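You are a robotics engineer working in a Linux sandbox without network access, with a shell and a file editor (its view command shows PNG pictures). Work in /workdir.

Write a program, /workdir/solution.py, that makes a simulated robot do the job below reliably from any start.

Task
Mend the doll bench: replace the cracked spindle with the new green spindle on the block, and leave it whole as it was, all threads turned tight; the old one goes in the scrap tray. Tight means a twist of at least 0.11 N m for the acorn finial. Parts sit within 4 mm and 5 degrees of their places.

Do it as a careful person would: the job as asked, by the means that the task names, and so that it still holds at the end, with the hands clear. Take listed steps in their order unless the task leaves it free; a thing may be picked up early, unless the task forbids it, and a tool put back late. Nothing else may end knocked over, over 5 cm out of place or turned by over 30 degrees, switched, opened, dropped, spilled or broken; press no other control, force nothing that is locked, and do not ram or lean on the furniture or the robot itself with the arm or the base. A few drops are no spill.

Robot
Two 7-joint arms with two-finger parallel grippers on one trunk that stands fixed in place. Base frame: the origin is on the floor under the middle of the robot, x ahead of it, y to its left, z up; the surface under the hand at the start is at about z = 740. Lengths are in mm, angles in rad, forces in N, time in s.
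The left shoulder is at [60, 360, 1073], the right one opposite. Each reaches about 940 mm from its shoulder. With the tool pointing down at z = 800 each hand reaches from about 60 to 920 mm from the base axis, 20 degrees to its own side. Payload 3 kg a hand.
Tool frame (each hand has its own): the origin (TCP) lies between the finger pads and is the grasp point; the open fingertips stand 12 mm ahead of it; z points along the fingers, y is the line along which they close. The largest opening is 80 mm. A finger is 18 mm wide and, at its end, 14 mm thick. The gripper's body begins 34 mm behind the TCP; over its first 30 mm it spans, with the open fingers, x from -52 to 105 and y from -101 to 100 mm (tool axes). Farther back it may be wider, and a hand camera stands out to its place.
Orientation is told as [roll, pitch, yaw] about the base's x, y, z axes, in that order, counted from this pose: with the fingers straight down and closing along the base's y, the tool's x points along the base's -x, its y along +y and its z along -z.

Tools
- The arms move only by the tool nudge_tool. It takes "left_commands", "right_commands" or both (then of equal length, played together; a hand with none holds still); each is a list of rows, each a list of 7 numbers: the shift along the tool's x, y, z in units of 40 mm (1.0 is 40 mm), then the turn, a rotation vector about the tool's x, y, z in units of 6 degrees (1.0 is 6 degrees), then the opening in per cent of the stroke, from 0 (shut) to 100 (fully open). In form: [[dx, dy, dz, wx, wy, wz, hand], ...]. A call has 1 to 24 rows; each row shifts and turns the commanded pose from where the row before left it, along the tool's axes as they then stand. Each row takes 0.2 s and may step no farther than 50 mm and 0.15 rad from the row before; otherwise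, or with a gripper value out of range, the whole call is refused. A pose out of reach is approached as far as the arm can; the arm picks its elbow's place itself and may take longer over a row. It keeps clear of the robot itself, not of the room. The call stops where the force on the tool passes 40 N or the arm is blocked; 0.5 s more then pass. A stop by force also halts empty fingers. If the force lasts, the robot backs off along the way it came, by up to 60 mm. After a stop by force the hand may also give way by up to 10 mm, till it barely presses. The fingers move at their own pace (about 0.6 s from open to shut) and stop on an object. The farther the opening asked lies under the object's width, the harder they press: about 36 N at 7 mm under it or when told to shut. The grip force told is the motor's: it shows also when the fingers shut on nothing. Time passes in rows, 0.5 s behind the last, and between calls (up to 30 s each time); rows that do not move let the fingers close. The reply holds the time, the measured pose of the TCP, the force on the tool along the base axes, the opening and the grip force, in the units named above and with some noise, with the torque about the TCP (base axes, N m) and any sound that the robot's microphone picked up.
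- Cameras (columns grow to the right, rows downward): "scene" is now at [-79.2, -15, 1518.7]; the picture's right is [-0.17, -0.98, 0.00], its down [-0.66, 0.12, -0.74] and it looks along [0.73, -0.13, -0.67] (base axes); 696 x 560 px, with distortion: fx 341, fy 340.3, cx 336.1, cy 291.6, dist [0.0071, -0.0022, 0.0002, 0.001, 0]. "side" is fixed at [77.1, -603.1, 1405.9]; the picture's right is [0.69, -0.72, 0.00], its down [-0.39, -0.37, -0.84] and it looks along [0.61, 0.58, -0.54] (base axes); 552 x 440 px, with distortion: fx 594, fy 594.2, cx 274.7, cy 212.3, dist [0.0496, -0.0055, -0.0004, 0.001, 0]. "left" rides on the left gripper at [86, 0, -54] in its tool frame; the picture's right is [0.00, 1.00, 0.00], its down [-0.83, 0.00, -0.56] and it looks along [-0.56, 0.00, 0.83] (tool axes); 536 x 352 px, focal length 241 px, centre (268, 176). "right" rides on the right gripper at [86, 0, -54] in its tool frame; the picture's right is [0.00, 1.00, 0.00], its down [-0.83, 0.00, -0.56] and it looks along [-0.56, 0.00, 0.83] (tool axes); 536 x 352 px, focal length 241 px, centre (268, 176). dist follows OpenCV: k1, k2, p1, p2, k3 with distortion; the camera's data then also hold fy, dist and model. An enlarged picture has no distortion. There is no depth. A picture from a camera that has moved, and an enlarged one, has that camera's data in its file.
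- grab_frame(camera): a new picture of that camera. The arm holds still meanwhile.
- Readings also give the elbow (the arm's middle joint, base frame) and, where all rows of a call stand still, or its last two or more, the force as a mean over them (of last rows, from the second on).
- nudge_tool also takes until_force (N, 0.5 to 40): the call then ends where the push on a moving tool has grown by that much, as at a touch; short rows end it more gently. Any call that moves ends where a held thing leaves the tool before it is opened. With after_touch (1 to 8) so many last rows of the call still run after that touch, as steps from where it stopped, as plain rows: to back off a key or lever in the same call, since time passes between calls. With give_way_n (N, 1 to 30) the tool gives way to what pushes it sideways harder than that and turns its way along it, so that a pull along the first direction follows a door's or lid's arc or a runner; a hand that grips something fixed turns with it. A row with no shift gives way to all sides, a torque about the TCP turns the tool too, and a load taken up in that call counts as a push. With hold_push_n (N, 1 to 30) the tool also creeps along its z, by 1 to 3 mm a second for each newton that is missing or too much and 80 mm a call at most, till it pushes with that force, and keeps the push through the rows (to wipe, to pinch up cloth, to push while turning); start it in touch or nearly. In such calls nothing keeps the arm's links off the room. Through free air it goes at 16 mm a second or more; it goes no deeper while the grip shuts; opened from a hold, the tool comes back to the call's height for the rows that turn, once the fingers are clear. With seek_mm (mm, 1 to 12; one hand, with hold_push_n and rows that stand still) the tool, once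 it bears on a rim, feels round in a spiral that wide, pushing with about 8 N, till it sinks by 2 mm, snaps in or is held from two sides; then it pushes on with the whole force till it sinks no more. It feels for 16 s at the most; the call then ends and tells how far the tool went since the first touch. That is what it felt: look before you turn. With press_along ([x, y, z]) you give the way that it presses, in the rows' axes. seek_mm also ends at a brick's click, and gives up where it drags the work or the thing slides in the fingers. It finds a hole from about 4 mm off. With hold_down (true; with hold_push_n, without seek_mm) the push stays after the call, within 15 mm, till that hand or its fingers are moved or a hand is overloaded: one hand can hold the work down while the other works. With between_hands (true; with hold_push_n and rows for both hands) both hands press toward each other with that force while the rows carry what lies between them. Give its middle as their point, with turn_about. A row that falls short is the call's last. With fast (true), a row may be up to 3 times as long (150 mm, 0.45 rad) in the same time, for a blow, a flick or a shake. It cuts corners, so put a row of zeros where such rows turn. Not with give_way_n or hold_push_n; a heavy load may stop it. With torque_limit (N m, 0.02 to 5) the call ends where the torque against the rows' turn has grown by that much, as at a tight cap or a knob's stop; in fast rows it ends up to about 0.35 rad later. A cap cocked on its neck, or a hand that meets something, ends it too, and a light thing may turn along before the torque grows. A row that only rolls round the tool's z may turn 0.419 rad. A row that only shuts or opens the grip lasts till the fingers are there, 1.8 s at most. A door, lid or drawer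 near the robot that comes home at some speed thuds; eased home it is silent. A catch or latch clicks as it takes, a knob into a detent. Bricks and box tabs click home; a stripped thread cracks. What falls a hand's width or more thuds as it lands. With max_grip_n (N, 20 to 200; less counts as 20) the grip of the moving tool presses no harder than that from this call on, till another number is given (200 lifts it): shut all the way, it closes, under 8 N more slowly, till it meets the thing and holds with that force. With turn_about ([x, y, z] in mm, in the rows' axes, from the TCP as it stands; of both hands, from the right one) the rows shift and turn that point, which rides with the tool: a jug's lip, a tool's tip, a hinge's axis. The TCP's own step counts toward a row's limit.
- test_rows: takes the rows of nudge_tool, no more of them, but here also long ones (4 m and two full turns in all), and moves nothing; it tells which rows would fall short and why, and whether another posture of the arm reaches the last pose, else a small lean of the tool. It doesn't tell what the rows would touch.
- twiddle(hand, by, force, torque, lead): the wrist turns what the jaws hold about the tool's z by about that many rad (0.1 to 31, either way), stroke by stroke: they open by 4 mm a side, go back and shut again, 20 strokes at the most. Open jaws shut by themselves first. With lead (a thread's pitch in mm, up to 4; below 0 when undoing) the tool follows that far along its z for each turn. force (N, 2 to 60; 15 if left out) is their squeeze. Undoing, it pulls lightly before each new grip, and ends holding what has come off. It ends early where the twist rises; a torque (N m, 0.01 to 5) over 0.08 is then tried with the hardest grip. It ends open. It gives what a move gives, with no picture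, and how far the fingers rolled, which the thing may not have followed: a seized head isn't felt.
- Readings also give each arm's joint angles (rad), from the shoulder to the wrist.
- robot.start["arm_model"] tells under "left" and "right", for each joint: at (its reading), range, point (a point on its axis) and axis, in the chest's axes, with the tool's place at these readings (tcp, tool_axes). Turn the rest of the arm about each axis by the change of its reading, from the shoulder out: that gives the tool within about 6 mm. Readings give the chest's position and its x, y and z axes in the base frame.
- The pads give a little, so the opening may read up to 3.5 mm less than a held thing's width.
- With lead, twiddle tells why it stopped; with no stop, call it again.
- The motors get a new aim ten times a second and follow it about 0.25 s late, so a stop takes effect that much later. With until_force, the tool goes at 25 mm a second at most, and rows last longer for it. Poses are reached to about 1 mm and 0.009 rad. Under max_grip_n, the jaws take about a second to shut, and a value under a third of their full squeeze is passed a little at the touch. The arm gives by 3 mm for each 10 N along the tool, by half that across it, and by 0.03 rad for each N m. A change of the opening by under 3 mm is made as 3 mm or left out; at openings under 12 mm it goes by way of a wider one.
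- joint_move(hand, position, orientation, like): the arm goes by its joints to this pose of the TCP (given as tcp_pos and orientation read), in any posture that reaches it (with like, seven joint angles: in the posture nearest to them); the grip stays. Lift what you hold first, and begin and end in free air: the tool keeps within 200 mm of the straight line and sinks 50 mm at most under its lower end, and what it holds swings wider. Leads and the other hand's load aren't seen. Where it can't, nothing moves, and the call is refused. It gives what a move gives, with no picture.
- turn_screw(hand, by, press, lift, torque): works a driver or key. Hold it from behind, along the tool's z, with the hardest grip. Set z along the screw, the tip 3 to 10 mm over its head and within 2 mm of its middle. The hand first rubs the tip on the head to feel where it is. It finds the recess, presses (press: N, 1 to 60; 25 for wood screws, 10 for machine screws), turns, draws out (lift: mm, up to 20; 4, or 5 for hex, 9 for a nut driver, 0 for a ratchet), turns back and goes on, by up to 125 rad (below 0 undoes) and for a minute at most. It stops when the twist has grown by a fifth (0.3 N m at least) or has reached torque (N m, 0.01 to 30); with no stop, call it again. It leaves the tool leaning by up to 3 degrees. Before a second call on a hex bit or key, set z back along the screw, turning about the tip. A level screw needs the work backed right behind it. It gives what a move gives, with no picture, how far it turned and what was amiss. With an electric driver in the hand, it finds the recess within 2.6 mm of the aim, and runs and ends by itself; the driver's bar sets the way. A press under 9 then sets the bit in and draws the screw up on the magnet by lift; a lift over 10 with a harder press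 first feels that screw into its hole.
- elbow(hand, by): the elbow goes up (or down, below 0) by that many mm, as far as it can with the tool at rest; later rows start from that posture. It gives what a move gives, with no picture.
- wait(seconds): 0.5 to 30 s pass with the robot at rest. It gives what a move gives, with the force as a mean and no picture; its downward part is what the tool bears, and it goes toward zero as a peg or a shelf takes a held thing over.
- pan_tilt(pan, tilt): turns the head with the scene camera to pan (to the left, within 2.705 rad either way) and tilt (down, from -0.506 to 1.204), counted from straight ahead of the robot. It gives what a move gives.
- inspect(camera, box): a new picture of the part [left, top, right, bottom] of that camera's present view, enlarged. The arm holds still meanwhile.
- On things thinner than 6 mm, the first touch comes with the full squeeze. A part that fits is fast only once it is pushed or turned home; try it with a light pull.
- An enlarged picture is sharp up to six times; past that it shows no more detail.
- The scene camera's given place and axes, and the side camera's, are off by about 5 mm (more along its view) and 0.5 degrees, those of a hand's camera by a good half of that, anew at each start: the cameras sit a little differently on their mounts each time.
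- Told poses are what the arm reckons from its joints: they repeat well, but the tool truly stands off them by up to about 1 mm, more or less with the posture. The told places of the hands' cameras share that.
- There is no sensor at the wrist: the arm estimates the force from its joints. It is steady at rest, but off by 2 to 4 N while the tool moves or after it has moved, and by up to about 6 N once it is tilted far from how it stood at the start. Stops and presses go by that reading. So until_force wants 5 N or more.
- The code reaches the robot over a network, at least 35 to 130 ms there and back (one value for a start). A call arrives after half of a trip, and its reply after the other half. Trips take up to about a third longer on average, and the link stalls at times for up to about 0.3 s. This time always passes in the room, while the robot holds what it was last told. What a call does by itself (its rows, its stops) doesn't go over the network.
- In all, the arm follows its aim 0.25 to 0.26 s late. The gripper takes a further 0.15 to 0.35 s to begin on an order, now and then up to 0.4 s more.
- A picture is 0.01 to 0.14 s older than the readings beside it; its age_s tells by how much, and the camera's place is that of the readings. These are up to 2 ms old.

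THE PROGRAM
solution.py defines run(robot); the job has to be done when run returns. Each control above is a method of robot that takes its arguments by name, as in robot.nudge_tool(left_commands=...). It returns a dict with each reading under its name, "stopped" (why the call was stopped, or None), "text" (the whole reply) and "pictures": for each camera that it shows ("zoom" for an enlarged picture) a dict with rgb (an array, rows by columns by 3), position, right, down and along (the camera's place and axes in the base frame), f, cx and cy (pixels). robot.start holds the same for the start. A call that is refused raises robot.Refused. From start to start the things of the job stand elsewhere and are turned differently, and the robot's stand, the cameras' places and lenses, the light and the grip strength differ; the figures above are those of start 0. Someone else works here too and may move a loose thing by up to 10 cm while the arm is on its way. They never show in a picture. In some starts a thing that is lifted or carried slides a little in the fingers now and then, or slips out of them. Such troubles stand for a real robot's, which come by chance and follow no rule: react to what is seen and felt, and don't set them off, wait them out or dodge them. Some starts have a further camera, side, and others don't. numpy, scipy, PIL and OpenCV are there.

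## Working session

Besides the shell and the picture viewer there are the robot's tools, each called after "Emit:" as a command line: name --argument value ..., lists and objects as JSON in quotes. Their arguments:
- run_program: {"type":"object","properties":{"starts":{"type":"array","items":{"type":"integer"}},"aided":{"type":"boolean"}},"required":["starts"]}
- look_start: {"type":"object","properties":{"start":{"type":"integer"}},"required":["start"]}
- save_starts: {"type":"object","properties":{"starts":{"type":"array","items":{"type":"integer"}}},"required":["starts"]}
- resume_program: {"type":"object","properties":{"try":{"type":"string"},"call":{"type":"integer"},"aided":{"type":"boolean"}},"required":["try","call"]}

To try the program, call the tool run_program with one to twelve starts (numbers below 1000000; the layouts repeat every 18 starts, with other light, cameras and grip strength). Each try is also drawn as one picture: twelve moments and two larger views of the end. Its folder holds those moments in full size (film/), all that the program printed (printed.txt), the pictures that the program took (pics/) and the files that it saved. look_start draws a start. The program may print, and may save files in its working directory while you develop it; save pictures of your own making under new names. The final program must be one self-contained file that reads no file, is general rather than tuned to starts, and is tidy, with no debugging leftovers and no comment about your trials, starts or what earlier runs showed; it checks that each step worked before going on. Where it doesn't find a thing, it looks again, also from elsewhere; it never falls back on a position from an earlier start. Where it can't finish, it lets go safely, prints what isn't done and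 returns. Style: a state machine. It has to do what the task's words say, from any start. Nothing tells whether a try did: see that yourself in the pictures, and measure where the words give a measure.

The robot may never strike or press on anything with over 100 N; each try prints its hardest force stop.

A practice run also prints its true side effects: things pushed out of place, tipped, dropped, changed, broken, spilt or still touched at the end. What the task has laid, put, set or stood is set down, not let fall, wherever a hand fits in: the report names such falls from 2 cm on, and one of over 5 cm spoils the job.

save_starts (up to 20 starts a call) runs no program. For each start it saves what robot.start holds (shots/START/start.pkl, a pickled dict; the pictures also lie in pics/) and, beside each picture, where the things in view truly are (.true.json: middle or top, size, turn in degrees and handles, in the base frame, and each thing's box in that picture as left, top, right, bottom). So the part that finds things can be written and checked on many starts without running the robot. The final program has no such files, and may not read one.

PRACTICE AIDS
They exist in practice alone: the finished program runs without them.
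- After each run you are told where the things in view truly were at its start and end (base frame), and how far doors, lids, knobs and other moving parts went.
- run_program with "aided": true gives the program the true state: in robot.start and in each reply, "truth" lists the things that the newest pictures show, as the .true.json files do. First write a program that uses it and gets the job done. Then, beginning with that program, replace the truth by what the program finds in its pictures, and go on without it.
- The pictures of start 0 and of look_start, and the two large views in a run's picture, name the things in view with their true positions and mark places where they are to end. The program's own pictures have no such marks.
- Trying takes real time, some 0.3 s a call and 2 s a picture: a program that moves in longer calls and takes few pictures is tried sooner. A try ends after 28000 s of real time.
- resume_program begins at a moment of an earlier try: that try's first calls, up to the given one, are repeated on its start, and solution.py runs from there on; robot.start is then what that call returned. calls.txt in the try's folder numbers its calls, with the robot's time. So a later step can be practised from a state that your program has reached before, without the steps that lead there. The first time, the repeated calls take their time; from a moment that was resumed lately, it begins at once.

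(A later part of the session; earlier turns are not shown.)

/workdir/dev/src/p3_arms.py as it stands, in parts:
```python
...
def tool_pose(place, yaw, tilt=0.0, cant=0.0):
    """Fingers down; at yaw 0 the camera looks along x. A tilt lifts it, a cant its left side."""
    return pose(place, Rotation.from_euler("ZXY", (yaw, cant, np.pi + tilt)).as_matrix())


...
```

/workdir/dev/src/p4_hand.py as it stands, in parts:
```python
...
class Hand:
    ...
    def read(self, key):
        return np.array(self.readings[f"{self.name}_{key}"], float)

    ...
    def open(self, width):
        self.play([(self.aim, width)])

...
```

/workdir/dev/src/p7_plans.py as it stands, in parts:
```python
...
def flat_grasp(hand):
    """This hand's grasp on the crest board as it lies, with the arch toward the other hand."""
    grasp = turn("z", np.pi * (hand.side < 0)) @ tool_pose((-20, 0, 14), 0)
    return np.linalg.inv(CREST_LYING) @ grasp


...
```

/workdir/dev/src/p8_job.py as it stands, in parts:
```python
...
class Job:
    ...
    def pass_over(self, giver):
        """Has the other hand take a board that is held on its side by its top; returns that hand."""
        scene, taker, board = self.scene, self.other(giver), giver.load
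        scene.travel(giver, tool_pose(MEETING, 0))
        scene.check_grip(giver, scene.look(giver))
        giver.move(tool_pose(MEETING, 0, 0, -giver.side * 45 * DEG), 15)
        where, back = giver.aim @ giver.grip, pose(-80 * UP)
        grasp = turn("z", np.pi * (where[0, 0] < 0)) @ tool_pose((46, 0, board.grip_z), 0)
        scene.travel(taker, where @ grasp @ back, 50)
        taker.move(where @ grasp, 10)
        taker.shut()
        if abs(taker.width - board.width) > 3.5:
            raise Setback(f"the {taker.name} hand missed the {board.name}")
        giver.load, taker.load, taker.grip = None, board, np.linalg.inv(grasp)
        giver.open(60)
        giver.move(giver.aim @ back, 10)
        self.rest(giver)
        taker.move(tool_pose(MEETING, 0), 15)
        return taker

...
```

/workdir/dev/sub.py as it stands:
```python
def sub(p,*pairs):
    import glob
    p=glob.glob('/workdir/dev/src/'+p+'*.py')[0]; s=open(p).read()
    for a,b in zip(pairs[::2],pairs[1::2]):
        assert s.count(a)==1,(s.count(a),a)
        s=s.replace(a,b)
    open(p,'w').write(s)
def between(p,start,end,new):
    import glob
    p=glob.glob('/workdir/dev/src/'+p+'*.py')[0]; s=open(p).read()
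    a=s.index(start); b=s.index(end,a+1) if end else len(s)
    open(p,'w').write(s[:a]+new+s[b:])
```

```bash
cd /workdir && cat dev/src/p1_shapes.py; cat dev/fake.py
```

```text
"""Mend the doll bench: swap its cracked spindle for the new one and build it up again.

One hand, the worker, handles all parts. The other, the holder, presses the seat onto the
table wherever the worker pulls or twists. Things are found by fitting their outlines to
pictures, and moves are checked against a model of the arms and of what is on the table.
Lengths are in mm, angles in rad, forces in N; a pose is a 4 x 4 matrix in the base frame.
"""
import enum
import itertools
from collections import Counter, namedtuple

import cv2
import numpy as np
from scipy import ndimage
from scipy.spatial.transform import Rotation

TABLE_Z = 740.0
UP = np.array([0.0, 0.0, 1.0])
DEG = np.pi / 180


# ------------------------------------------------------------------------------ geometry

def pose(place=(0, 0, 0), axes=None):
    result = np.eye(4)
    result[:3, 3] = place
    if axes is not None:
        result[:3, :3] = axes
    return result


def turn(axis, angle):
    return pose(axes=Rotation.from_euler(axis, angle).as_matrix())


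def nudged(twist):
    """The pose that shifts by twist[:3] and turns by the rotation vector twist[3:]."""
    return pose(twist[:3], Rotation.from_rotvec(twist[3:]).as_matrix())


def apply(where, points):
    return np.asarray(points, float) @ where[:3, :3].T + where[:3, 3]


def heading(vector):
    return float(np.arctan2(vector[1], vector[0]))


def level(angle):
    return np.array([np.cos(angle), np.sin(angle), 0.0])


def wrapped(angle):
    return (angle + np.pi) % (2 * np.pi) - np.pi


def gap(a, b):
    """How far apart two poses are, and the angle between them."""
    between = np.linalg.inv(a) @ b
    return np.linalg.norm(between[:3, 3]), Rotation.from_matrix(between[:3, :3]).magnitude()


def raised(where, height):
    return pose(UP * height) @ where


def at_height(where, z):
    return raised(where, z - where[2, 3])


def footing(where):
    """The level pose on the table under this one."""
    return pose((*where[:2, 3], TABLE_Z)) @ turn("z", heading(where[:3, 1]) - np.pi / 2)


def rest_of(where):
    """The pose as seen from its footing."""
    return np.linalg.inv(footing(where)) @ where


def stands(where):
    return where[2, 2] > 0.9


# -------------------------------------------------------------------------------- shapes
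# A shape is a list of convex solids. Its origin is the middle of its foot, z points up and
# x runs along it. The bench's origin is under the middle of its back; its seat is at -y.

GREEN, YELLOW, GREY, PALE, PLAIN, HIDDEN = range(1, 7)
Solid = namedtuple("Solid", "corners colour")


def block(xs, ys, zs, colour):
    return Solid(np.array(list(itertools.product(xs, ys, zs)), float), colour)


def lathe(profile, colour, x=0.0, y=0.0):
    """A turned piece from its (height, radius) pairs."""
    ring = np.array([level(a) for a in np.arange(16) * np.pi / 8]) * 1.01
    return Solid(np.vstack([ring * radius + (x, y, z) for z, radius in profile]), colour)


def placed(shape, where):
    return [Solid(apply(where, solid.corners), solid.colour) for solid in shape]


SEAT_Z = 75.0
POST_XS = (-88.0, 88.0)
SPINDLE_XS = (-51.0, -17.0, 17.0, 51.0)
SPINDLE_Z, RAIL_Z, CREST_Z, ACORN_Z = 63.0, 161.0, 173.0, 191.0
TENON_TOP, STUD_TOP = 189.0, 201.0      # of the posts
SPINDLE_LENGTH = 108.0
SPINDLE_GRIP_Z = 76.0                   # the palm is just clear of the spindle's tip
THREAD_TURNS = 6.0
THREAD_PITCH = 1.0

SEAT_TOP = block((-102, 102), (-77, 12), (SEAT_Z, SEAT_Z), GREEN)
FRAME = [block((-105, 105), (-80, 15), (57, SEAT_Z), GREEN)]
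for post_x in POST_XS:
    FRAME += [lathe([(SEAT_Z, 6.8), (96, 8), (101.5, 6.3)], GREEN, post_x),
              lathe([(101.5, 6.3), (108.5, 8), (RAIL_Z - 0.1, 7.1)], GREEN, post_x),
              lathe([(RAIL_Z, 4), (CREST_Z - 0.1, 4)], PLAIN, post_x),
              lathe([(CREST_Z, 4), (TENON_TOP, 4)], PLAIN, post_x),
              lathe([(TENON_TOP, 3), (200, 3), (STUD_TOP, 2)], PLAIN, post_x)]
    FRAME += [lathe([(0, 9), (57, 11)], HIDDEN, post_x, y) for y in (0, -66)]

SPINDLE = [lathe([(0, 4.2), (11.9, 4.4)], PLAIN),
           lathe([(12, 6.2), (29, 6.7), (36, 5.4)], GREEN),
           lathe([(36, 5.4), (40.5, 6.4), (45, 5.4)], GREEN),
           lathe([(45, 5.4), (63, 5.8), (97, 4.6)], GREEN),
           lathe([(97, 3.2), (103, 3.2), (SPINDLE_LENGTH, 0.8)], PLAIN)]
RAIL = [block((-103, 103), (-11, 11), (0, 12), GREEN)]
CREST = [block((-103, 103), (-9, 9), (0, 18), YELLOW),
         Solid(np.array([(66 * np.cos(a), y, 18 + 22 * np.sin(a))
                         for a in np.linspace(0, np.pi, 17) for y in (-7.2, 7.2)]), YELLOW)]
ACORN = [lathe([(0, 8.3), (4, 11.3), (14.5, 12), (21.5, 9.5), (27, 4.3), (30.6, 2)], GREEN)]
TRAY = [Solid(np.array([(x * (72 + 8 * np.cos(a)), y * (47 + 8 * np.sin(a)), z)
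                        for x, y, z in itertools.product((-1, 1), (-1, 1), (0, 32))
                        for a in (0, np.pi / 4, np.pi / 2)]), GREY)]
TRAY_SIZE = np.array([80, 55])      # half its length and width
TRAY_FLOOR = 4.0
STAND_Z = 24.0
STAND = [block((-27, 83), (-30, 30), (0, STAND_Z), PALE)]   # its origin is under the new spindle
IN_STAND = pose((0, 0, 12))

UPRIGHT = np.eye(4)     # the ways a part rests; the foot of one that lies points along x
LYING = pose((SPINDLE_LENGTH / 2, 0, 7.6)) @ turn("y", -91.8 * DEG)
ACORN_LYING = pose((14.4, 0, 16.2)) @ turn("y", -110 * DEG)
CREST_LYING = pose((0, 20, 9)) @ turn("x", 90 * DEG)


def bounds(shape):
    """The low and high corners of a box round each solid."""
    return np.array([[solid.corners.min(0), solid.corners.max(0)] for solid in shape])


def skin(shape):
    """Points spread along the edges of those boxes."""
    points = []
    for low, high in bounds(shape):
        counts = np.ceil((high - low) / 15).astype(int) + 1
        cells = np.indices(counts).reshape(3, -1).T
        on_edge = ((cells == 0) | (cells == counts - 1)).sum(1) >= 2
        points.append(low + (high - low) * cells[on_edge] / (counts - 1))
    points = np.vstack(points)
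    return points[np.unique(np.rint(points / 9), axis=0, return_index=True)[1]]


def finger_solids(width):
    """The two fingers at this opening, in the tool frame and a little too large."""
    sections = [(13, 10, -0.5, 15.5), (-7, 10.5, -0.5, 17), (-40, 13, 5, 32)]
    return [Solid(np.array([(sx * x, side * (width / 2 + y), z) for z, x, *ys in pair
                            for y in ys for sx in (-1, 1)], float), HIDDEN)
            for side in (-1, 1) for pair in (sections[:2], sections[1:])]
"""fake.py seed0 count mode[none|move|slip] [layout] [v]: planner-only runs"""
exec(open('/workdir/dev/off.py').read())
import time,copy,traceback,collections
def layout_blob(k):
    f=f'/tmp/layout{k}.pkl'
    run=[os.path.basename(r) for r in sorted(glob.glob('/workdir/runs/0[2345][1579]_start10*')) if r[-13:-10] in('027','039','041','045','051') and int(r[-4:])%18==k][-1]; n=int([l.split()[4] for l in open(f'/workdir/runs/{run}/log.txt') if l.startswith('== turn_bench')][0])
    job=state(run,n); sc=job.scene
    if os.path.exists(f): sc.map=pickle.load(open(f,'rb'))
    else:
        j2=state(run,n); vs=[rec_view(run,int(v[-8:-4]),j2)[0] for v in sorted(glob.glob(f'/workdir/runs/{run}/v*.pkl')) if int(v[-8:-4])<=n]
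        sc.map=TableMap(vs[:-1],sc.solids()); pickle.dump(sc.map,open(f,'wb'))
    ref=Scene(job.hands,None)
    for t,r in zip(sc.things,ref.things):
        for a in ('grip_z','width','clear','round'):
            if hasattr(r,a): setattr(t,a,getattr(r,a))
    job.plan=Planner(sc,job.worker,job.holder); job.state=State.TURN_BENCH
    for h in job.hands: h.hardest=36.
    return job
W={}
def say(*a):
    line=' '.join(map(str,a)); W['log'].append(line)
    if W['v']: builtins.print(line)
print=say
def setpose(h,P,w,f=0):
    rd=h.readings; rd[h.name+'_tcp_pos']=P[:3,3].copy(); rd[h.name+'_orientation']=Rotation.from_matrix(P[:3,:3]*(-1,1,-1)).as_euler('xyz')
    rd[h.name+'_joint angles']=h.arm.solve(P[None])[0][0]; rd[h.name+'_gripper_width']=w; rd[h.name+'_wrist_force']=[0,0,f]; rd[h.name+'_finger_force']=36
def free(c,margin=4):
    sc=W['job'].scene; pts=apply(c.pose,skin(c.whole()))
    return sc.distance(pts,c.members()).min()>margin and sc.map.inland(pts).min()>10 and (c is sc.bench or sc.distance(pts+45*UP,c.members()).min()>margin)
def play(self,steps,**o):
    job=W['job']; sc=job.scene; rng=W['rng']; W['rows']+=len(steps); W['calls']+=1
    P=np.array([s[0] for s in steps]); sl=self.arm.solve(P)[1]
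    for a,b in zip([self.aim]+list(P),P):
        g=gap(a,b); rv=Rotation.from_matrix((np.linalg.inv(a)@b)[:3,:3]).as_rotvec()
        if g[0]>50 or g[1]>(0.419 if np.hypot(*rv[:2])<1e-4 and g[0]<1e-3 else 0.15): say('BAD step',g,where())
    if sl.min()<-0.0: say('BAD reach',self.name,round(sl.min(),2),P[sl.argmin()][:3,3].round(),where())
    if where().split('<')[0] not in ('travel',):
        near=[t for t in sc.standing() if t.distance(P[:,:3,3]).min()<22]
        near+=[m for t in near for m in (t.base or t).members()]
        c=sc.clearance(self,P,min(steps[-1][1] or self.width,80),touch=near,slack=-2,laden=False,skip=[t for t in near if t.shape is SPINDLE and t.distance(P[:,:3,3]).min()<5])
        if c.min()<-5: say('BAD room',self.name,round(c.min()),P[c.argmin()][:3,3].round(),where())
    if self.load and W['mode']=='slip' and W['left'] and steps[-1][1]==0 and where().split('<')[0] in('travel','take_off','pick_up','build') and (len(steps)>4 or 'take_off' not in where()) and rng.random()<0.05:
        k=rng.integers(len(P)); part=self.load; keep=part.pose
        for _ in range(200):
            rests=part.fallen_rests(); rest=rests[-1] if part.shape is SPINDLE else rests[rng.integers(len(rests))]
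            yaw=rng.uniform(0,6.3) if part.round else heading((P[k]@self.grip)[:3,0])+rng.normal()*.2
            part.pose=pose((*(P[k][:2,3]+rng.normal(size=2)*(25+_/2)),TABLE_Z))@turn('z',yaw)@rest
            if free(part,2): break
        W['fallen'][id(part)]=part.pose; say('SLIP',part.name,job.state.name,part.pose[:3,3].round(),'stands' if stands(part.pose) else 'lies'); part.pose=keep
        W['left']-=1; self.aim=P[k]; setpose(self,P[k],0); return 'slipped'
    self.aim,self.opening=steps[-1]; w=self.opening
    if 'hold_push_n' in o and self.load is sc.new: self.aim=at_height(self.aim,TABLE_Z+SPINDLE_Z+75)
    if w<1:
        ps=[t for t in sc.things if isinstance(t,Part) and id(t) not in W['fallen']]
        t=self.load if self.load in ps else min(ps,key=lambda t:t.distance(self.aim[:3,3]))
        w=t.width if t is self.load or t.distance(self.aim[:3,3])<15 else 0
    setpose(self,self.aim,w,o.get('hold_push_n',0))
    return 'torque' if 'torque_limit' in o else None
def where():
    fs=[f.name for f in traceback.extract_stack() if f.name not in('where','play','follow','go','move','reach','<module>','run','one','<lambda>','sink','push')]
    return '<'.join(fs[::-1][:3])
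Hand.play=play
Hand.call=lambda self,c,**k:None
Hand.lift_elbow=lambda self:None
class V:
    def __init__(s,h): s.camera=h and h.camera
Scene.look=lambda self,hand=None,at=None:V(hand)
def track(self,thing,views,*a,**k):
    rng=W['rng']; s=2 if thing is self.tray else .5
    c=thing.base if thing.base is self.stand else thing
    job=W['job']
    if W['mode']=='move' and W['left'] and c.base is None and not(c is self.bench and job.held_at) and where().split('<')[2] in('approach','scrap','hold','fit_part') and rng.random()<(.04 if c is self.bench else .12):
        P=c.pose
        for _ in range(50):
            c.settle(pose(level(rng.uniform(0,6.3))*rng.uniform(30,100))@P)
            if free(c) and all((c.distance(h.balls_now()[0])-h.balls_now()[1]).min()>0 for h in self.hands): W['left']-=1; say('MOVE',c.name,job.state.name,where(),P[:2,3].round(),c.pose[:2,3].round()); break
        else: c.settle(P)
    if thing.base is None and not(thing is self.bench and job.held_at):
        foot,rest=footing(thing.pose),rest_of(thing.pose)
        thing.settle(foot@pose((*rng.normal(size=2)*s,0))@turn('z',rng.normal()*s*.3*DEG)@rest)
    return True
Scene.track=track
def check_grip(self,hand,view):
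    if abs(hand.width-hand.load.width)>4: raise Setback('no longer held')
    return True
Scene.check_rest=lambda *a:None
Scene.check_grip=check_grip
def on_bench(self,part,view): return part.rest if part.base is self.bench else None
Scene.on_bench=on_bench
def misfit(part,seen,wanted): return 0 if seen is not None else np.inf
def watch(self): self.stand_by(); return V(self.holder)
Job.watch=watch
def search_fallen(self,part,views,radius):
    if id(part) in W['fallen']: part.settle(W['fallen'].pop(id(part)))
    return True
Scene.search_fallen=search_fallen
_hf=Job.has_fallen_home
def has_fallen_home(self,part,views): self.watch(); return False
Job.has_fallen_home=has_fallen_home
_TM=TableMap
def one(k,seed,mode,v=False):
    global TableMap
    TableMap=_TM; job=layout_blob(k); m=job.scene.map; TableMap=lambda *a:m
    W.update(job=job,rng=np.random.default_rng(seed),log=[],v=v,mode=mode,left=1,fallen={},rows=0,calls=0)
    for h in job.hands: setpose(h,h.aim,h.width)
    job.scene.track(job.scene.tray,[]) if mode=='none' else None
    t=time.process_time()
    try: job.run()
    except Exception: say('CRASH',' | '.join(l.strip() for l in traceback.format_exc().split('\n') if l.strip(' ~^'))[-400:])
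    g=gap(job.bench.pose,job.first_pose)
    return W['log'],time.process_time()-t,g
if __name__=='__main__':
    s0,n,mode=int(sys.argv[1]),int(sys.argv[2]),sys.argv[3]
    for seed in range(s0,s0+n):
        log,t,g=one(seed%18,seed,mode,'v' in sys.argv)
        ok=log[-1].startswith('The bench'); c=collections.Counter(re.sub(r'Trying to [^:]*:','!!',l) for l in log[:len(log)-ok])
        builtins.print(seed,'L%d'%(seed%18),'OK' if ok else 'FAIL',f"{t:.0f}s rows{W['rows']} home{g[0]:.0f}/{g[1]/DEG:.0f}",' ; '.join(f'{k}x{n}' if n>1 else k for k,n in c.items())[:900],flush=True)
    if 'v' in sys.argv: cv2.imwrite('/workdir/pics/show.png',plan_image(W['job'],k=.7))
```

```bash
cd /workdir && cat dev/src/p3_arms.py dev/src/p4_hand.py
```

```text
# ---------------------------------------------------------------------------------- arms

HAND_BALLS = np.array(      # x, y, z and radius, in the tool frame
    [(0, y, z, 23) for y in np.linspace(-81, 81, 7) for z in (-55, -90)]
    + [(-35, 0, -64, 23), (88, 0, -65, 22), (58, 0, -85, 15), (35, 0, -100, 15),
       (0, 0, -135, 52), (0, 0, -165, 70), (0, 0, -215, 52), (0, 0, -265, 52)], float)


def tool_pose(place, yaw, tilt=0.0, cant=0.0):
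    """Fingers down; at yaw 0 the camera looks along x. A tilt lifts it, a cant its left side."""
    return pose(place, Rotation.from_euler("ZXY", (yaw, cant, np.pi + tilt)).as_matrix())


def yaw_of(tool):
    return heading(tool[:3, 1]) - np.pi / 2


def tilt_of(tool):
    return float(np.arctan2(tool[2, 0], -tool[2, 2]))


def cant_of(tool):
    return float(np.arctan2(tool[2, 1], np.linalg.norm(tool[:2, 1])))


def finger_balls(width):
    finger = [(x, y, 10, 3) for x in (-7, 7) for y in (2, 12)]
    finger += [(0, 7, 2, 9), (0, 10, -10, 11), (0, 15, -24, 13)]
    return np.array([(x, side * (width / 2 + y), z, radius) for side in (-1, 1)
                     for x, y, z, radius in finger])


class Arm:
    """One arm's kinematics, and balls that stand for its body."""

    def __init__(self, model, chest):
        self.at, self.limits = np.array(model["at"]), np.array(model["range"])
        self.points = apply(chest, model["point"])
        self.axes = np.array(model["axis"]) @ chest[:3, :3].T
        self.axes /= np.linalg.norm(self.axes, axis=1, keepdims=True)
        self.tool = chest @ pose(model["tcp"], np.array(model["tool_axes"]).T)
        self.shoulder = self.points[0]
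        self.sign = np.sign(self.axes[0, 2])

    def stretch(self, points):
        """How far out these points lie from under the shoulder."""
        return np.linalg.norm((points - self.shoulder)[..., :2], axis=-1)

    def middle_yaw(self, place):
        """The yaw of a hand over this place whose last joint is in the middle of its range."""
        return heading(place - self.shoulder) - self.sign * self.limits[6].mean()

    def unwound_yaw(self, tool):
        middle = self.middle_yaw(tool[:3, 3])
        return middle + wrapped(yaw_of(tool) - middle)

    def upright(self, tool):
        """The pose with its fingers straight down, turned back from the last joint's limit."""
        middle = self.middle_yaw(tool[:3, 3])
        return tool_pose(tool[:3, 3], np.clip(self.unwound_yaw(tool), middle - 2.5, middle + 2.5))

    def chain(self, joints):
        """For each row of joint angles: the joints' points and axes, and the tool's pose."""
        moved = np.tile(np.eye(4), (len(joints), 1, 1))
        points, axes = np.zeros((2, len(joints), 7, 3))
        for i, (point, axis) in enumerate(zip(self.points, self.axes)):
            points[:, i] = moved[:, :3, :3] @ point + moved[:, :3, 3]
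            axes[:, i] = moved[:, :3, :3] @ axis
            step = np.tile(np.eye(4), (len(joints), 1, 1))
            turning = np.outer(joints[:, i] - self.at[i], axis)
            step[:, :3, :3] = Rotation.from_rotvec(turning).as_matrix()
            step[:, :3, 3] = point - step[:, :3, :3] @ point
            moved = moved @ step
        return points, axes, moved @ self.tool

    def solve(self, goals):
        """Elbow-up joint angles for the goals, and how far they are from limits and stretching."""
        joints = np.tile([0, 0.3, 0, 1.8, 0, 0.8, 0], (len(goals), 1))
        joints[:, 0] = [self.sign * heading(goal[:3, 3] - self.shoulder) for goal in goals]
        joints[:, 6] = [joints[i, 0] - self.sign * yaw_of(goal) for i, goal in enumerate(goals)]
        for _ in range(14):
            points, axes, tools = self.chain(joints)
            turning = Rotation.from_matrix(goals[:, :3, :3] @ tools[:, :3, :3].transpose(0, 2, 1))
            error = np.hstack([(goals - tools)[:, :3, 3] / 400, turning.as_rotvec()])
            rates = np.concatenate([np.cross(axes, tools[:, None, :3, 3] - points) / 400, axes], 2)
            rates[:, 2] = 0
            step = np.linalg.solve(rates @ rates.transpose(0, 2, 1) + 1e-3 * np.eye(7),
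                                   rates @ error[..., None])[..., 0]
            joints += step * np.minimum(1, 0.5 / (abs(step).max(1, keepdims=True) + 1e-9))
        middle = self.limits[6].mean()
        joints[:, 6] = middle + wrapped(joints[:, 6] - middle)
        slack = np.minimum(joints - self.limits[:, 0], self.limits[:, 1] - joints)
        elbow_bend = joints[:, 3] - 0.6
        wrist_bend = joints[:, 5] - np.where(abs(joints[:, 4]) > 0.3, 0.15, -0.17)
        slack = np.column_stack([slack, elbow_bend, wrist_bend]).min(1)
        return joints, np.where(np.linalg.norm(error, axis=1) < 0.005, slack, -1.0)

    def balls(self, joints, tools, extra):
        """Middles and radii of the forearm's and hand's balls, and of extra ones on the tool."""
        points, axes, _ = self.chain(joints)
        elbow, wrist, across = points[:, 3], points[:, 5], axes[:, 5]
        forearm = [(0, 0, 58), (0, 78, 58), (0, -78, 58), (0.25, 70, 50), (0.25, -70, 50),
                   (0.5, 0, 80), (0.75, 0, 75), (1, 0, 90)]
        middles = [wrist + share * (elbow - wrist) + aside * across for share, aside, _ in forearm]
        hand = np.vstack([HAND_BALLS, extra])
        on_tool = hand[:, :3] @ tools[:, :3, :3].transpose(0, 2, 1) + tools[:, None, :3, 3]
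        return (np.concatenate([np.stack(middles, 1), on_tool], 1),
                np.concatenate([[radius for *_, radius in forearm], hand[:, 3]]))

    def between(self, start, goal, step, angle_step):
        """Poses after the start up to the goal, turning the way the last joint allows.

        A hand that tilts far turns while it is upright, so its wrist is never stretched.
        """
        first, last = (np.array([self.unwound_yaw(end), tilt_of(end)]) for end in (start, goal))
        via = first
        if abs(last[1] - first[1]) > 28 * DEG:
            steep, tilted = sorted((start, goal), key=lambda end: abs(tilt_of(end)))
            via = (self.unwound_yaw(self.upright(tilted)), tilt_of(steep))
        turned = np.cumsum([0, *np.linalg.norm(np.diff([first, via, last], axis=0), axis=1) + 1e-9])
        cants = cant_of(start), cant_of(goal)
        count = int(max(np.linalg.norm((goal - start)[:3, 3]) / step,
                        (turned[2] + np.ptp(cants)) / angle_step)) + 1
        return [tool_pose(start[:3, 3] + share * (goal - start)[:3, 3],
                          *(np.interp(share * turned[2], turned, angles)
                            for angles in zip(first, via, last)), np.interp(share, (0, 1), cants))
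                for share in np.arange(1, count) / count] + [goal]


# --------------------------------------------------------------------------------- hands

RATED_GRIP = 36.0
PAD_MIDDLE = np.array([0.0, 0.0, 3.5])


class Setback(Exception):
    """A step went wrong in a way that a fresh look and another try may mend."""


class Cramped(Setback):
    """A hand has no room for its next step."""


class Astray(Setback):
    """A loose part doesn't stand as it was left."""

    def __init__(self, part):
        super().__init__(f"the {part.name} doesn't stand as it was left")
        self.part = part


class Hand:
    """One arm with its gripper and camera. It is moved on from the pose it was last told."""

    def __init__(self, robot, name, readings):
        self.robot, self.name, self.readings = robot, name, readings
        chest = pose(readings["chest position"], np.array(readings["chest axes"]).T)
        self.arm = Arm(readings["arm_model"][name], chest)
        self.side = np.sign(self.arm.shoulder[1])
        self.camera = Camera(name, readings["pictures"][name], self.pose)
        self.aim = self.pose
        self.opening = min(self.width, 80.0)
        self.hardest = RATED_GRIP
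        self.load = None        # the part held,
        self.grip = None        # and its pose in the tool frame

    def read(self, key):
        return np.array(self.readings[f"{self.name}_{key}"], float)

    @property
    def pose(self):
        axes = Rotation.from_euler("xyz", self.read("orientation")).as_matrix()
        return pose(self.read("tcp_pos"), axes * (-1, 1, -1))

    @property
    def width(self):
        return float(self.read("gripper_width"))

    def has_lost_load(self):
        return self.load is not None and self.width < self.load.width - 4

    def call(self, control, /, **arguments):
        reply = getattr(self.robot, control)(**arguments)
        self.readings.update(reply)
        return reply

    def play(self, steps, **options):
        """One row for each (pose, opening); returns why the rows were stopped, if they were."""
        for first in range(0, len(steps), 24):
            rows = []
            for goal, self.opening in steps[first:first + 24]:
                step = np.linalg.inv(self.aim) @ goal
                turning = Rotation.from_matrix(step[:3, :3]).as_rotvec(degrees=True)
                row = [*step[:3, 3] / 40, *turning / 6, self.opening / 0.8]
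                rows.append(np.round(row, 7).tolist())
                self.aim = goal
            reply = self.call("nudge_tool", **{f"{self.name}_commands": rows}, **options)
            stop = reply["stopped"] or ("out of reach" if "out of reach" in reply["text"] else None)
            if stop or "hold_push_n" in options:
                self.aim = self.pose
            if stop:
                return stop
        return None

    def follow(self, path, opening=None, **options):
        opening = self.opening if opening is None else opening
        return self.play([(where, opening) for where in path + path[-1:]], **options)

    def reach(self, goal, step=20.0, **options):
        """A straight move that may end at a touch."""
        return self.follow(self.arm.between(self.aim, goal, step, step * 0.006), **options)

    def go(self, path, opening=None):
        """A move through free air, which has to arrive."""
        stop = self.follow(path, opening)
        shift, angle = gap(self.pose, path[-1])
        if not stop and (shift > 1.3 or angle > 0.013):
            self.aim = self.pose
            stop = self.reach(path[-1], 10)
        if stop:
            raise Setback(f"the {self.name} hand was stopped: {stop}")

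    def move(self, goal, step=20.0, opening=None):
        self.go(self.arm.between(self.aim, goal, step, min(step * 0.006, 0.14)), opening)

    def lift_elbow(self):
        """Brings the elbow back up if it has drifted aside, as all clearances count on that."""
        joints = np.vstack([self.read("joint angles"), self.arm.solve(self.aim[None])[0]])
        now, wanted = self.arm.chain(joints)[0][:, 3]
        if np.linalg.norm(wanted - now) > 70:
            self.call("elbow", hand=self.name, by=float(abs(wanted[2] - now[2]) + 12))

    def open(self, width):
        self.play([(self.aim, width)])

    def shut(self, force=None):
        """Grips with about this force, or else as hard as it can."""
        limit = force * RATED_GRIP / self.hardest if force else 200
        self.play([(self.aim, 0.0)] * 2, max_grip_n=limit)
        if not force:
            self.hardest = max(float(self.read("finger_force")), 20.0)

    def roll(self, start, angle):
        """Poses that turn the hand from the start about its own line, anticlockwise from above."""
        count = int(abs(angle) / 0.41) + 1
        return [start @ turn("z", -angle * i / count) for i in range(1, count + 1)]

    def push(self, force, line=None, **options):
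        """Presses straight down with this force, on the plumb line through a pose if given."""
        where = self.aim if line is None else at_height(line, self.aim[2, 3])
        along = [float(x) for x in -where[2, :3]]
        steps = [(where, self.opening)] * 3
        return self.play(steps, hold_push_n=force, press_along=along, **options)

    def sink(self, goal, force):
        """Goes down in short steps till it is at the goal or meets this force."""
        free = self.read("wrist_force")[2]
        for where in self.arm.between(self.aim, goal, 4, 0.1):
            stop = self.follow([where])
            if stop:
                raise Setback(f"the {self.name} hand was stopped: {stop}")
            if self.read("wrist_force")[2] - free > force:
                return

    def resting_force(self):
        """The upward force on the tool, at rest."""
        self.call("wait", seconds=0.5)
        return float(self.read("wrist_force")[2])

    def balls(self, joints, tools, opening=None):
        extra = finger_balls(self.width if opening is None else opening)
        return self.arm.balls(joints, tools, extra)

    def balls_now(self):
        middles, radii = self.balls(self.read("joint angles")[None], self.pose[None])
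        return middles[0], radii
```

```bash
cd /workdir && cat dev/src/p5_room.py dev/src/p6_scene.py
```

```text
# -------------------------------------------------------------- the things and their room

HOVER = 62.0    # the height over a grasp at which a hand stops to look


def lean_of(grasp):
    """How far a part in this grasp leans on the table when the hand tilts all it can there."""
    tilt, extra = tilt_of(grasp), 19 * DEG * (grasp[2, 3] > 60)
    return tilt - np.clip(tilt, -29 * DEG - extra, 46 * DEG + extra)


def sideways(grip):
    """Tells whether the jaws hold a part by its foot and its top."""
    return abs(grip[1, 2]) > 0.7


def awkwardness(grasp):
    return abs(grasp[0, 3]) / 5 + 12 * abs(tilt_of(grasp)) + 90 * abs(lean_of(grasp))


class Thing:
    """Something on the table: its shape, its last known pose and the parts that it carries."""

    def __init__(self, name, shape):
        self.name, self.shape, self.pose = name, shape, None
        self.boxes, self.skin = bounds(shape), skin(shape)
        self.round = bool(np.ptp(self.boxes[..., 0]) < 50)
        self.riders = []
        self.base = None            # the thing that it rides on,
        self.rest = None            # and its pose in that thing's frame

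    def members(self):
        return [self] + self.riders

    def solids(self):
        return placed(self.shape, self.pose)

    def whole(self):
        """Its shape with those of its riders."""
        return sum((placed(part.shape, part.rest) for part in self.riders), self.shape)

    def settle(self, where):
        self.pose = where
        for part in self.riders:
            part.pose = where @ part.rest

    def distance(self, points):
        local = apply(np.linalg.inv(self.pose), points)
        squares = np.full(local.shape[:-1], np.inf)
        for low, high in self.boxes:
            outside = np.maximum(np.maximum(low - local, local - high), 0)
            squares = np.minimum(squares, np.einsum("...i,...i", outside, outside))
        return np.sqrt(squares)


class Part(Thing):
    """A piece of the bench, with its seat there and the way it is gripped."""

    def __init__(self, name, shape, seat, grip_z, width, clear):
        super().__init__(name, shape)
        self.seat = pose(seat)      # its pose in the bench's frame
        self.grip_z = grip_z        # of the grasp point above its foot
        self.width = width          # what the jaws read on it
        self.clear = clear          # the lift that frees it from the bench

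    def put_on(self, base, rest=None):
        if self.base:
            self.base.riders.remove(self)
        self.base, self.rest = base, rest
        if base:
            base.riders.append(self)
            self.pose = None if base.pose is None else base.pose @ rest

    def grasps(self):
        """Tool poses on the upright part, in its own frame."""
        yaws = np.arange(0, 360, 10 if self.round else 180) * DEG
        return [tool_pose(UP * self.grip_z, yaw) for yaw in yaws]

    def lying(self):
        return LYING if self.shape is SPINDLE else ACORN_LYING if self.round else CREST_LYING

    def awkward_grasps(self, rest):
        """Tilted and off-centre ones, to fetch the part out of a tight spot or to stand it up."""
        tilts = np.array([-28, -14, 0, 15, 30, 45] + [55] * (self.shape is ACORN)) * DEG
        heights = 1 + 12 * np.cos(tilts) + 9 * abs(np.sin(tilts))
        if stands(rest):
            xs = [0] if self.round else np.linspace(-94, 94, 9)
            heights += self.grip_z - 13
        else:
            xs = (-38, -20, 10, 40) if self.shape is SPINDLE else [4]
        yaws = np.arange(0, 360, 15 if self.round and stands(rest) else 180) * DEG
        to_part = UPRIGHT if stands(rest) else np.linalg.inv(self.lying())
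        return [to_part @ tool_pose((x, 0, z), yaw, tilt)
                for x in xs for yaw in yaws for z, tilt in zip(heights, tilts)]

    def askew_grasps(self, rest):
        """Those for a part with no room to either side; shutting, the jaws turn it."""
        xs = [2] if self.shape is ACORN else (-15, 15)
        skews = [30, 45] + [58] * self.round + [74, 90] * (self.shape is ACORN)
        to_part = UPRIGHT if stands(rest) else np.linalg.inv(self.lying())
        return [to_part @ tool_pose((x, 0, 17), yaw * DEG, tilt * DEG)
                for x in xs for skew in skews for yaw in (skew, -skew, 180 + skew, 180 - skew)
                for tilt in (-28, -14, 0, 15, 30, 45)]

    def opening(self, grasp):
        """The jaws' opening on the way to a grasp; it is wide where they close askew."""
        if abs(grasp[2, 1]) > 0.3 or not self.round and abs(grasp[0, 1]) > 0.3:
            return 46 if self.shape is ACORN else 80
        return max(self.width + 17, 30)

    def set_down(self, grip):
        """How the part will rest when set down from this grip, and the tool's pose for that.

        One that can't be brought upright is laid, but a finial that leans rights itself.
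        """
        grasp = np.linalg.inv(grip)
        if not lean_of(grasp) and not sideways(grip):
            return UPRIGHT, grasp
        if self.shape is not ACORN:
            return self.lying(), self.lying() @ grasp
        return UPRIGHT, tool_pose(UP * 18, yaw_of(grasp), tilt_of(grasp) - lean_of(grasp))

    def fallen_rests(self):
        if self.shape is ACORN:
            return [UPRIGHT] + [turn("z", a * DEG) @ ACORN_LYING for a in range(0, 360, 45)]
        return [UPRIGHT] + [LYING] * (self.shape is SPINDLE) + [CREST_LYING] * (self.shape is CREST)


class Room:
    """Tells how much clearance poses of a hand leave, and finds ways between them."""

    def __init__(self, hands, things):
        self.hands, self.things, self.map = hands, things, None

    def standing(self, skip=()):
        held = [hand.load for hand in self.hands]
        return [t for t in self.things if t.pose is not None and t not in held and t not in skip]

    def solids(self, skip=()):
        return [solid for thing in self.standing(skip) for solid in thing.solids()]

    def distance(self, points, skip=()):
        result = self.map.distance(points) if self.map else np.full(points.shape[:-1], 500.0)
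        for thing in self.standing(skip):
            result = np.minimum(result, thing.distance(points))
        return result

    def clearance(self, hand, goals, opening=None, touch=(), skip=(), slack=0.12, alone=False,
                  laden=True):
        """For each goal the least gap to anything; far below 0 where it is out of easy reach.

        Fingers and load may meet the things in touch; those in skip count for nothing.
        """
        goals = np.array(goals)
        joints, slacks = hand.arm.solve(goals)
        middles, radii = hand.balls(joints, goals, opening)
        body, fingers = slice(0, -14), slice(-14, None)
        gaps = [self.distance(middles[:, body], skip) - radii[body],
                middles[:, body, 2] - radii[body] - TABLE_Z + 5,
                self.distance(middles[:, fingers], [*skip, *touch]) - radii[fingers]]
        if hand.load and laden:
            points = apply(hand.grip, hand.load.skin) @ goals[:, :3, :3].transpose(0, 2, 1)
            points += goals[:, None, :3, 3]
            gaps.append(self.distance(points, [*skip, *touch]))
            middles = np.concatenate([middles, points[:, ::3]], 1)
            radii = np.concatenate([radii, np.zeros(points[:, ::3].shape[1])])
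        for other in self.hands:
            if other is not hand and not alone:
                gaps += [np.linalg.norm(middles - middle, axis=2) - radii - radius
                         for middle, radius in zip(*other.balls_now())]
        return np.where(slacks > slack, np.hstack(gaps).min(1), 100 * slacks - 200)

    def access(self, hand, goals, **options):
        """The room that the hand has at each goal and on its way down to it."""
        return np.min([self.clearance(hand, raised(np.array(goals), height), **options)
                       for height in np.linspace(0, HOVER, 4)], axis=0)

    def by_room(self, hand, goals, costs=0, **options):
        """The indices of the goals with room, those with much of it and little turning first."""
        room = self.access(hand, goals, **options)
        now = hand.arm.unwound_yaw(hand.aim)
        turning = np.array([abs(hand.arm.unwound_yaw(goal) - now) for goal in goals])
        order = np.argsort(1.5 * turning + costs - np.minimum(room, 25))
        return order[room[order] >= -2]

    def way(self, hand, goal, opening=None):
        """The corners of the shortest clear way: straight, level, or level with an upright hand."""
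        start = hand.aim
        low, high = sorted((start[2, 3], goal[2, 3]))
        heights = [high, low] + [z for z in np.arange(low + 30, 1200, 40) if z < high]
        heights += list(np.arange(high + 30, 1200, 40))
        ways = [[start, goal]]
        for ends in ((start, goal), (hand.arm.upright(start), hand.arm.upright(goal))):
            ways += [[start, at_height(ends[0], z), at_height(ends[1], z), goal] for z in heights]
        best, most = None, -20
        for way in ways:
            path = sum((hand.arm.between(a, b, 15, 0.15) for a, b in zip(way, way[1:])), [start])
            room = self.clearance(hand, path, opening, slack=0.03)
            wanted = np.full(len(room), 22.0)
            for end, spot in ((0, start), (-1, goal)):
                away = np.linalg.norm((np.array(path) - spot)[:, :2, 3], axis=1)
                wanted = np.minimum(wanted, room[end] - 3 + 0.5 * away)
            lack = (room - wanted).min()
            if lack > most and room.min() > min(2, room[0], room[-1]) - 3.5:
                best, most = way, lack
            if lack >= 0:
                break
        return best

    def travel(self, hand, goal, opening=None):
        way, path = self.way(hand, goal, opening), []
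        if way is None:
            raise Setback(f"the {hand.name} hand has no clear way to {goal[:3, 3].round()}")
        for a, b in zip(way, way[1:]):
            if max(gap(a, b)) > 0.01 or b is goal:
                path += path[-1:] + hand.arm.between(a, b, 42, 0.14)
        joints = hand.arm.solve(np.array(path))[0]
        swings_elbow = np.ptp(joints[:, 4]) > 0.5 and joints[:, 5].min() < 0.9
        count = 4 if swings_elbow else len(path)
        hand.lift_elbow()
        for first in range(0, len(path), count):
            hand.go(path[first:first + count], opening)
            hand.lift_elbow()


# ----------------------------------------------------------------------------- the scene

FOUND = 0.5             # the share of an outline that has to be seen to believe a fit
ALL_SPOTS = np.array(list(itertools.product(range(330, 1050, 6), range(-750, 750, 6), [TABLE_Z])))
BENCH_MIDDLE = np.array([0.0, -32.5, 0.0])


def spots_near(where, radius):
    return ALL_SPOTS[np.linalg.norm((ALL_SPOTS - where[:3, 3])[:, :2], axis=1) < radius]


class Scene(Room):
    """The things of the job, found in pictures and followed from there on."""

    def __init__(self, hands, head_camera):
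        self.head_camera = head_camera
        self.bench = Thing("bench", FRAME)
        self.tray = Thing("tray", TRAY)
        self.stand = Thing("block", STAND)
        self.spindles = [Part("spindle", SPINDLE, (x, 0, SPINDLE_Z), SPINDLE_GRIP_Z, 10.8, 22)
                         for x in SPINDLE_XS]
        self.new = Part("new spindle", SPINDLE, (0, 0, SPINDLE_Z), SPINDLE_GRIP_Z, 10.8, 22)
        self.rail = Part("rail", RAIL, (0, 0, RAIL_Z), 14, 21.0, 48)
        self.crest = Part("crest board", CREST, (0, 0, CREST_Z), 20, 17.0, 36)
        self.finials = [Part("finial", ACORN, (x, 0, ACORN_Z), 16, 23.0, 20) for x in POST_XS]
        self.cracked = None
        for part in (*self.spindles, self.rail, self.crest, *self.finials):
            part.put_on(self.bench, part.seat)
        self.new.put_on(self.stand, IN_STAND)
        super().__init__(hands, [*self.bench.members(), self.tray, self.stand, self.new])

    def loose_parts(self):
        return [thing for thing in self.standing() if isinstance(thing, Part) and not thing.base]

    def top_part(self):
        """The uppermost board on the bench, or else a sound spindle near its middle."""
        spindles = sorted(self.spindles, key=lambda spindle: abs(spindle.seat[0, 3]))
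        return next(part for part in (self.crest, self.rail, *spindles)
                    if part.base is self.bench and part is not self.cracked)

    def look(self, hand=None, at=None):
        """A view from a hand's camera or the head's, enlarged if there are points to look at."""
        camera = hand.camera if hand else self.head_camera
        call = (hand or self.hands[0]).call
        if at is None:
            picture = call("grab_frame", camera=camera.name)["pictures"][camera.name]
        else:
            box = camera.box(at, hand.pose)
            picture = call("inspect", camera=camera.name, box=box)["pictures"]["zoom"]
        return self.view_of(camera, picture, hand)

    def view_of(self, camera, picture, hand):
        fingers = placed(finger_solids(hand.width), hand.pose) if hand else []
        balls = [ball for other in self.hands if other is not hand
                 for ball in zip(*other.balls_now())]
        return View(camera, picture, fingers, balls)

    def look_at_back(self, hand):
        corners = itertools.product((-125, 125), (-15, 15), (55, 265))
        return self.look(hand, apply(self.bench.pose, list(corners)))

    def background(self, thing, skip=()):
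        """The solids of all that isn't this thing or on it, held parts too."""
        held = [solid for hand in self.hands if hand.load not in (None, thing)
                for solid in placed(hand.load.shape, hand.pose @ hand.grip)]
        around = [self.tray] * (thing is self.cracked)
        return self.solids([*thing.members(), *around, *skip]) + held

    def track(self, thing, views, reach=20, calibrate=()):
        """Fits a thing near where it was; tells whether it is there."""
        foot, rest = footing(thing.pose), rest_of(thing.pose)
        play = ROUND_ON_TABLE if thing.round and stands(rest) else ON_TABLE
        errors = [camera.error for camera in calibrate]
        result = fit(placed(thing.whole(), rest), foot, views, play, self.background(thing),
                     reach, calibrate)
        needed = FOUND if gap(foot, result.pose)[0] > 4 else 0.6 * FOUND
        if result.support < needed or result.count < 15:
            for camera, error in zip(calibrate, errors):
                camera.error = error
            return False
        thing.settle(footing(result.pose) @ rest)
        return True

    def search(self, thing, views, radius=np.inf):
        """Looks for a thing all over the table, or this far round where it was."""
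        where = pose(UP * TABLE_Z) if thing.pose is None else thing.pose
        fits = find(placed(thing.whole(), rest_of(where)), views, spots_near(where, radius),
                    self.background(thing))
        best = max(fits, key=lambda result: result.support, default=Fit(None, 0, 0))
        if best.support > 0.4:
            thing.settle(best.pose @ rest_of(where))
        return best.support > 0.4

    def likeness(self, part, where, views, others):
        """How well a part at this pose fills its patch of colour, from 0 to 1.

        A finial that shows the hole in its foot can't be standing.
        """
        solids = placed(part.shape, where)
        if part in self.finials and stands(where):
            if any(view.darkest(solids, others) > 1.1 for view in views):
                return 0.0
        both, either = np.sum([view.overlap(solids, others) for view in views], 0)
        return both / (either + 1)

    def search_fallen(self, part, views, radius):
        """Looks for a part that may stand or lie on the table or the block."""
        spots = spots_near(part.pose, radius)
        spots = spots[self.map.inland(spots) > 0]
        floors = STAND_Z * (self.stand.distance(spots) < 1)
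        best, most = None, FOUND
        for floor, rest in itertools.product(np.unique(floors), part.fallen_rests()):
            shape = placed(part.shape, raised(rest, floor))
            others = self.background(part, [self.stand] if floor else [])
            for result in find(shape, views, spots[floors == floor], others):
                where = result.pose @ raised(rest, floor)
                score = 0.7 * self.likeness(part, where, views, others) + 0.3 * result.support
                if score > most + 0.01:
                    best, most = where, score
        if best is not None:
            part.settle(best)
        return best is not None

    def search_seat(self, part, views):
        """Looks for a part on the seat, where green on green shows only by its shading."""
        bench, others = self.bench.pose, self.background(part)
        others = [solid for solid in others if solid.corners[:, 2].max() > TABLE_Z + SEAT_Z + 1]
        tops = [(view.draw(placed([SEAT_TOP], bench))[0] > 0) & ~view.taken_by(others)
                for view in views]
        shifts = np.mgrid[-100:101:2.5, -34:34:1.5, 0:1].reshape(3, -1).T @ bench[:3, :3].T
        best, most = None, FOUND
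        yaws = np.arange(0, 360, 360 if part.shape is ACORN else 3) * DEG
        for rest, yaw in itertools.product(part.fallen_rests()[part.shape is SPINDLE:], yaws):
            where = bench @ pose((0, -45, SEAT_Z)) @ turn("z", yaw) @ rest
            scores = np.mean([view.relief(placed(part.shape, where), shifts, top)
                              for view, top in zip(views, tops)], 0)
            if scores.max() > most:
                best, most = pose(shifts[scores.argmax()]) @ where, scores.max()
        if best is not None:
            part.settle(best)
        return best is not None

    def locate(self, thing, views, radius):
        """Finds a thing, with what it stands on, up to this far from where it was."""
        carrier = self.stand if thing.base is self.stand else thing
        before = carrier.pose
        if self.search(carrier, views, radius) and self.track(thing, views):
            return True
        carrier.settle(before)
        return False

    def check_rest(self, finial, view):
        """Sets right whether a loose finial stands or lies, which only a near view tells."""
        before = finial.pose
        likeness = self.likeness(finial, before, [view], self.background(finial))
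        if likeness < 0.88 or not stands(before):
            self.search_fallen(finial, [view], 40)
        if stands(finial.pose) != stands(before):
            raise Setback(f"the finial {'lies' if stands(before) else 'stands'} after all")
        finial.pose = before

    def refind(self, thing, hand):
        """Sees from this hand where a thing is now; tells how far it has moved."""
        before = thing.pose
        view = self.look(hand)
        if hand.load:
            self.check_grip(hand, view)
        if not self.track(thing, [view]):
            if thing in self.loose_parts() and stands(before):
                raise Astray(thing)
            if not self.locate(thing, [view], 130):
                raise Setback(f"the {thing.name} isn't where it was")
        if thing in self.finials:
            self.check_rest(thing, view)
        shift, angle = gap(before, thing.pose)
        return shift + 100 * angle

    def check_grip(self, hand, view):
        """Tells whether the view shows the held part; follows it if it has slid in the fingers."""
        part = hand.load
        if hand.has_lost_load():
            raise Setback(f"the {part.name} is no longer held")
        own = view.camera is hand.camera
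        play = (0 if own else 3, 0.7 * own, 3, 0, 0.1 * (part not in self.finials), 0)
        result = fit(placed(part.shape, hand.grip), hand.pose, [view], play, self.background(part))
        slide = np.linalg.inv(hand.pose) @ result.pose
        foot = apply(hand.grip, part.skin[part.skin[:, 2] < 5])
        shift = np.linalg.norm(apply(slide, foot) - foot, axis=1).max()
        if result.support > FOUND and result.count >= 20 and shift > (4.0 if own else 0.4):
            hand.grip = slide @ hand.grip
        return result.support > FOUND

    def on_bench(self, part, view):
        """The pose, in the bench's frame, in which the view shows a part on or over its seat."""
        perches = [(0, 0), (6, 0)] + [(12, pitch) for pitch in (-0.1, 0, 0.1)] * (not part.round)
        best, others = Fit(None, 0.6, 0), self.background(part)
        for lift, pitch in perches:
            start = self.bench.pose @ raised(part.seat, lift) @ turn("y", pitch)
            result = fit(part.shape, start, [view], (1, 0.3, 8, 0, 0.1, 0), others, 20)
            if result.count >= 40 and result.support > best.support + 0.03:
                best = result
        if best.pose is None:
            return None
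        rest = np.linalg.inv(self.bench.pose) @ best.pose
        return at_height(rest, max(rest[2, 3], part.seat[2, 3]))

    def crack_marks(self, view):
        """For each spindle, the share of its near side that isn't green."""
        marks = []
        for spindle in self.spindles:
            facing = heading(view.pose[:3, 3] - spindle.pose[:3, 3])
            points = [spindle.pose[:3, 3] + 5.5 * level(facing + a) + UP * z
                      for a in np.linspace(-0.7, 0.7, 9) for z in np.linspace(46, 78, 33)]
            marks.append(np.mean(1 - view.lookup(view.match[GREEN], view.project(points), 1)))
        return np.array(marks)
```

```bash
cd /workdir && cp -r dev/src dev/src_bak_2010 && python3 - <<'E'
exec(open('dev/sub.py').read())
sub('p8','"""Has the other hand take a board that is held on its side by its top; returns that hand."""','"""Passes a board that is held sideways to the other hand, and returns that hand."""',
 'tool_pose((46, 0, board.grip_z), 0)','tool_pose((58, 0, board.grip_z), 0)')
sub('p7','tool_pose((-20, 0, 14), 0)','tool_pose((-24, 0, 14), 0)')
E
awk 'length>100' dev/src/*.py; cat dev/off.py | head -40; for s in 102 126 132; do timeout 300 python3 dev/fake.py $s 1 slip; done
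```

```text
exec(open('/workdir/dev/vt.py').read())
import builtins
_dbg=open('/workdir/dev/debug.py').read()
import zlib,base64
exec(_dbg[_dbg.index('def load(blob'):_dbg.index('def wrap(name')])
import re
def state(run,n=None):
    fs=sorted(glob.glob(f'/workdir/runs/{run}/s*.bin')); f=fs[-1] if n is None else f'/workdir/runs/{run}/s{n:04d}.bin'
    job=load(open(f,'rb').read(),None); n=int(f[-8:-4])
    rd=job.hands[0].readings
    for h in job.hands:
        ls=[l for l in open(f'/workdir/runs/{run}/log.txt') if re.match(r'  \d+ \w+ '+h.name[0]+' t',l) and int(l.split()[0])<=n]
        q=json.loads(re.search(r' q(\[.*?\])',ls[-1]).group(1))
        rd[h.name+'_joint angles']=q; rd[h.name+'_gripper_width']=float(re.search(r' w([\d.]+)',ls[-1]).group(1)); rd[h.name+'_tcp_pos']=h.aim[:3,3]
        rd[h.name+'_orientation']=Rotation.from_matrix(h.aim[:3,:3]*(-1,1,-1)).as_euler('xyz')
    return job
def first(s): return os.path.basename(glob.glob(f'/workdir/runs/01[678]_start{s}')[0])
def plan_image(job,extra=(),k=0.45):
    m=job.scene.map; x0,x1,y0,y1=330,1130,-700,500
    im=np.zeros((int((x1-x0)*k),int((y1-y0)*k),3),np.uint8)
    X,Y=np.meshgrid(x1-np.arange(im.shape[0])/k,y1-np.arange(im.shape[1])/k,indexing='ij')
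    i=np.clip(np.rint((X-250)/10).astype(int),0,99); j=np.clip(np.rint((Y+850)/10).astype(int),0,169)
    im[:]=np.where(m.top[i,j][...,None],(150,190,220),(60,60,60)); im[...,0]+=(m.heights[i,j]/280*190).astype(np.uint8)*(~m.top[i,j])
    def px(p): return np.rint(np.column_stack([(y1-p[:,1])*k,(x1-p[:,0])*k])).astype(np.int32)
    col={GREEN:(0,150,0),YELLOW:(0,230,230),GREY:(120,110,110),PALE:(200,230,250),PLAIN:(0,0,0),HIDDEN:(0,0,0)}
    for s in sorted(job.scene.solids(),key=lambda s:s.corners[:,2].max()): cv2.fillConvexPoly(im,cv2.convexHull(px(s.corners)),col[s.colour])
    for sol,c in extra:
        for s in sol: cv2.polylines(im,[cv2.convexHull(px(s.corners))],True,c,1)
    return im
def rec_view(run,n,job):
    r=pickle.load(open(f'/workdir/runs/{run}/v{n:04d}.pkl','rb')); p=dict(r['picture']); p['rgb']=cv2.imdecode(p['rgb'],1)
    cam=object.__new__(Camera); cam.error=r['error']; sc=job.scene
    v=View(cam,p,placed(finger_solids(r['fingers'][0]),r['fingers'][1]) if r['fingers'] else [],r['balls'])
    for t,(name,ps,base,rest) in zip(sc.things,r['things']): t.pose=ps; t.riders=[]
    for t,(name,ps,base,rest) in zip(sc.things,r['things']):
        if isinstance(t,Part):
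            t.base=None if base is None else sc.things[base]; t.rest=rest
            if t.base: t.base.riders.append(t)
    for h,(l,g,b,ps) in zip(job.hands,r['loads']):
        h.load=None if l is None else sc.things[l]; h.grip=g; h.bias=b; h.aim=ps
102 L12 FAIL 16s rows3070 home86/87 SLIP crest board BUILD [ 533. -497.  749.] lies ; !! the right hand was stopped: slipped. ; !! the left hand missed the crest board.x20 ; Not done: fit the new spindle, the rail, the crest board and the finials; check the part last fitted; take back a part that doesn't sit right; tighten the finials; check that all parts sit right; stand the bench as it stood
126 L0 FAIL 11s rows1578 home62/141 SLIP crest board BUILD [ 672. -375.  749.] lies ; !! the right hand was stopped: slipped. ; !! the right hand can't get at the crest board.x5 ; Not done: fit the new spindle, the rail, the crest board and the finials; check the part last fitted; take back a part that doesn't sit right; tighten the finials; check that all parts sit right; stand the bench as it stood
132 L6 FAIL 7s rows1179 home78/121 SLIP crest board TAKE_APART [ 602. -383.  749.] lies ; !! the right hand was stopped: slipped. ; !! the right hand can't get at the crest board.x5 ; !! there is no place to work on the bench.x2 ; Not done: take off the finials, the crest board and the rail; pull out the cracked spindle; lay the cracked spindle in the tray; fit the new spindle, the rail, the crest board and the finials; check the part last fitted; take back a part that doesn't sit right; tighten the finials; check that all parts sit right; stand the bench as it stood
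```

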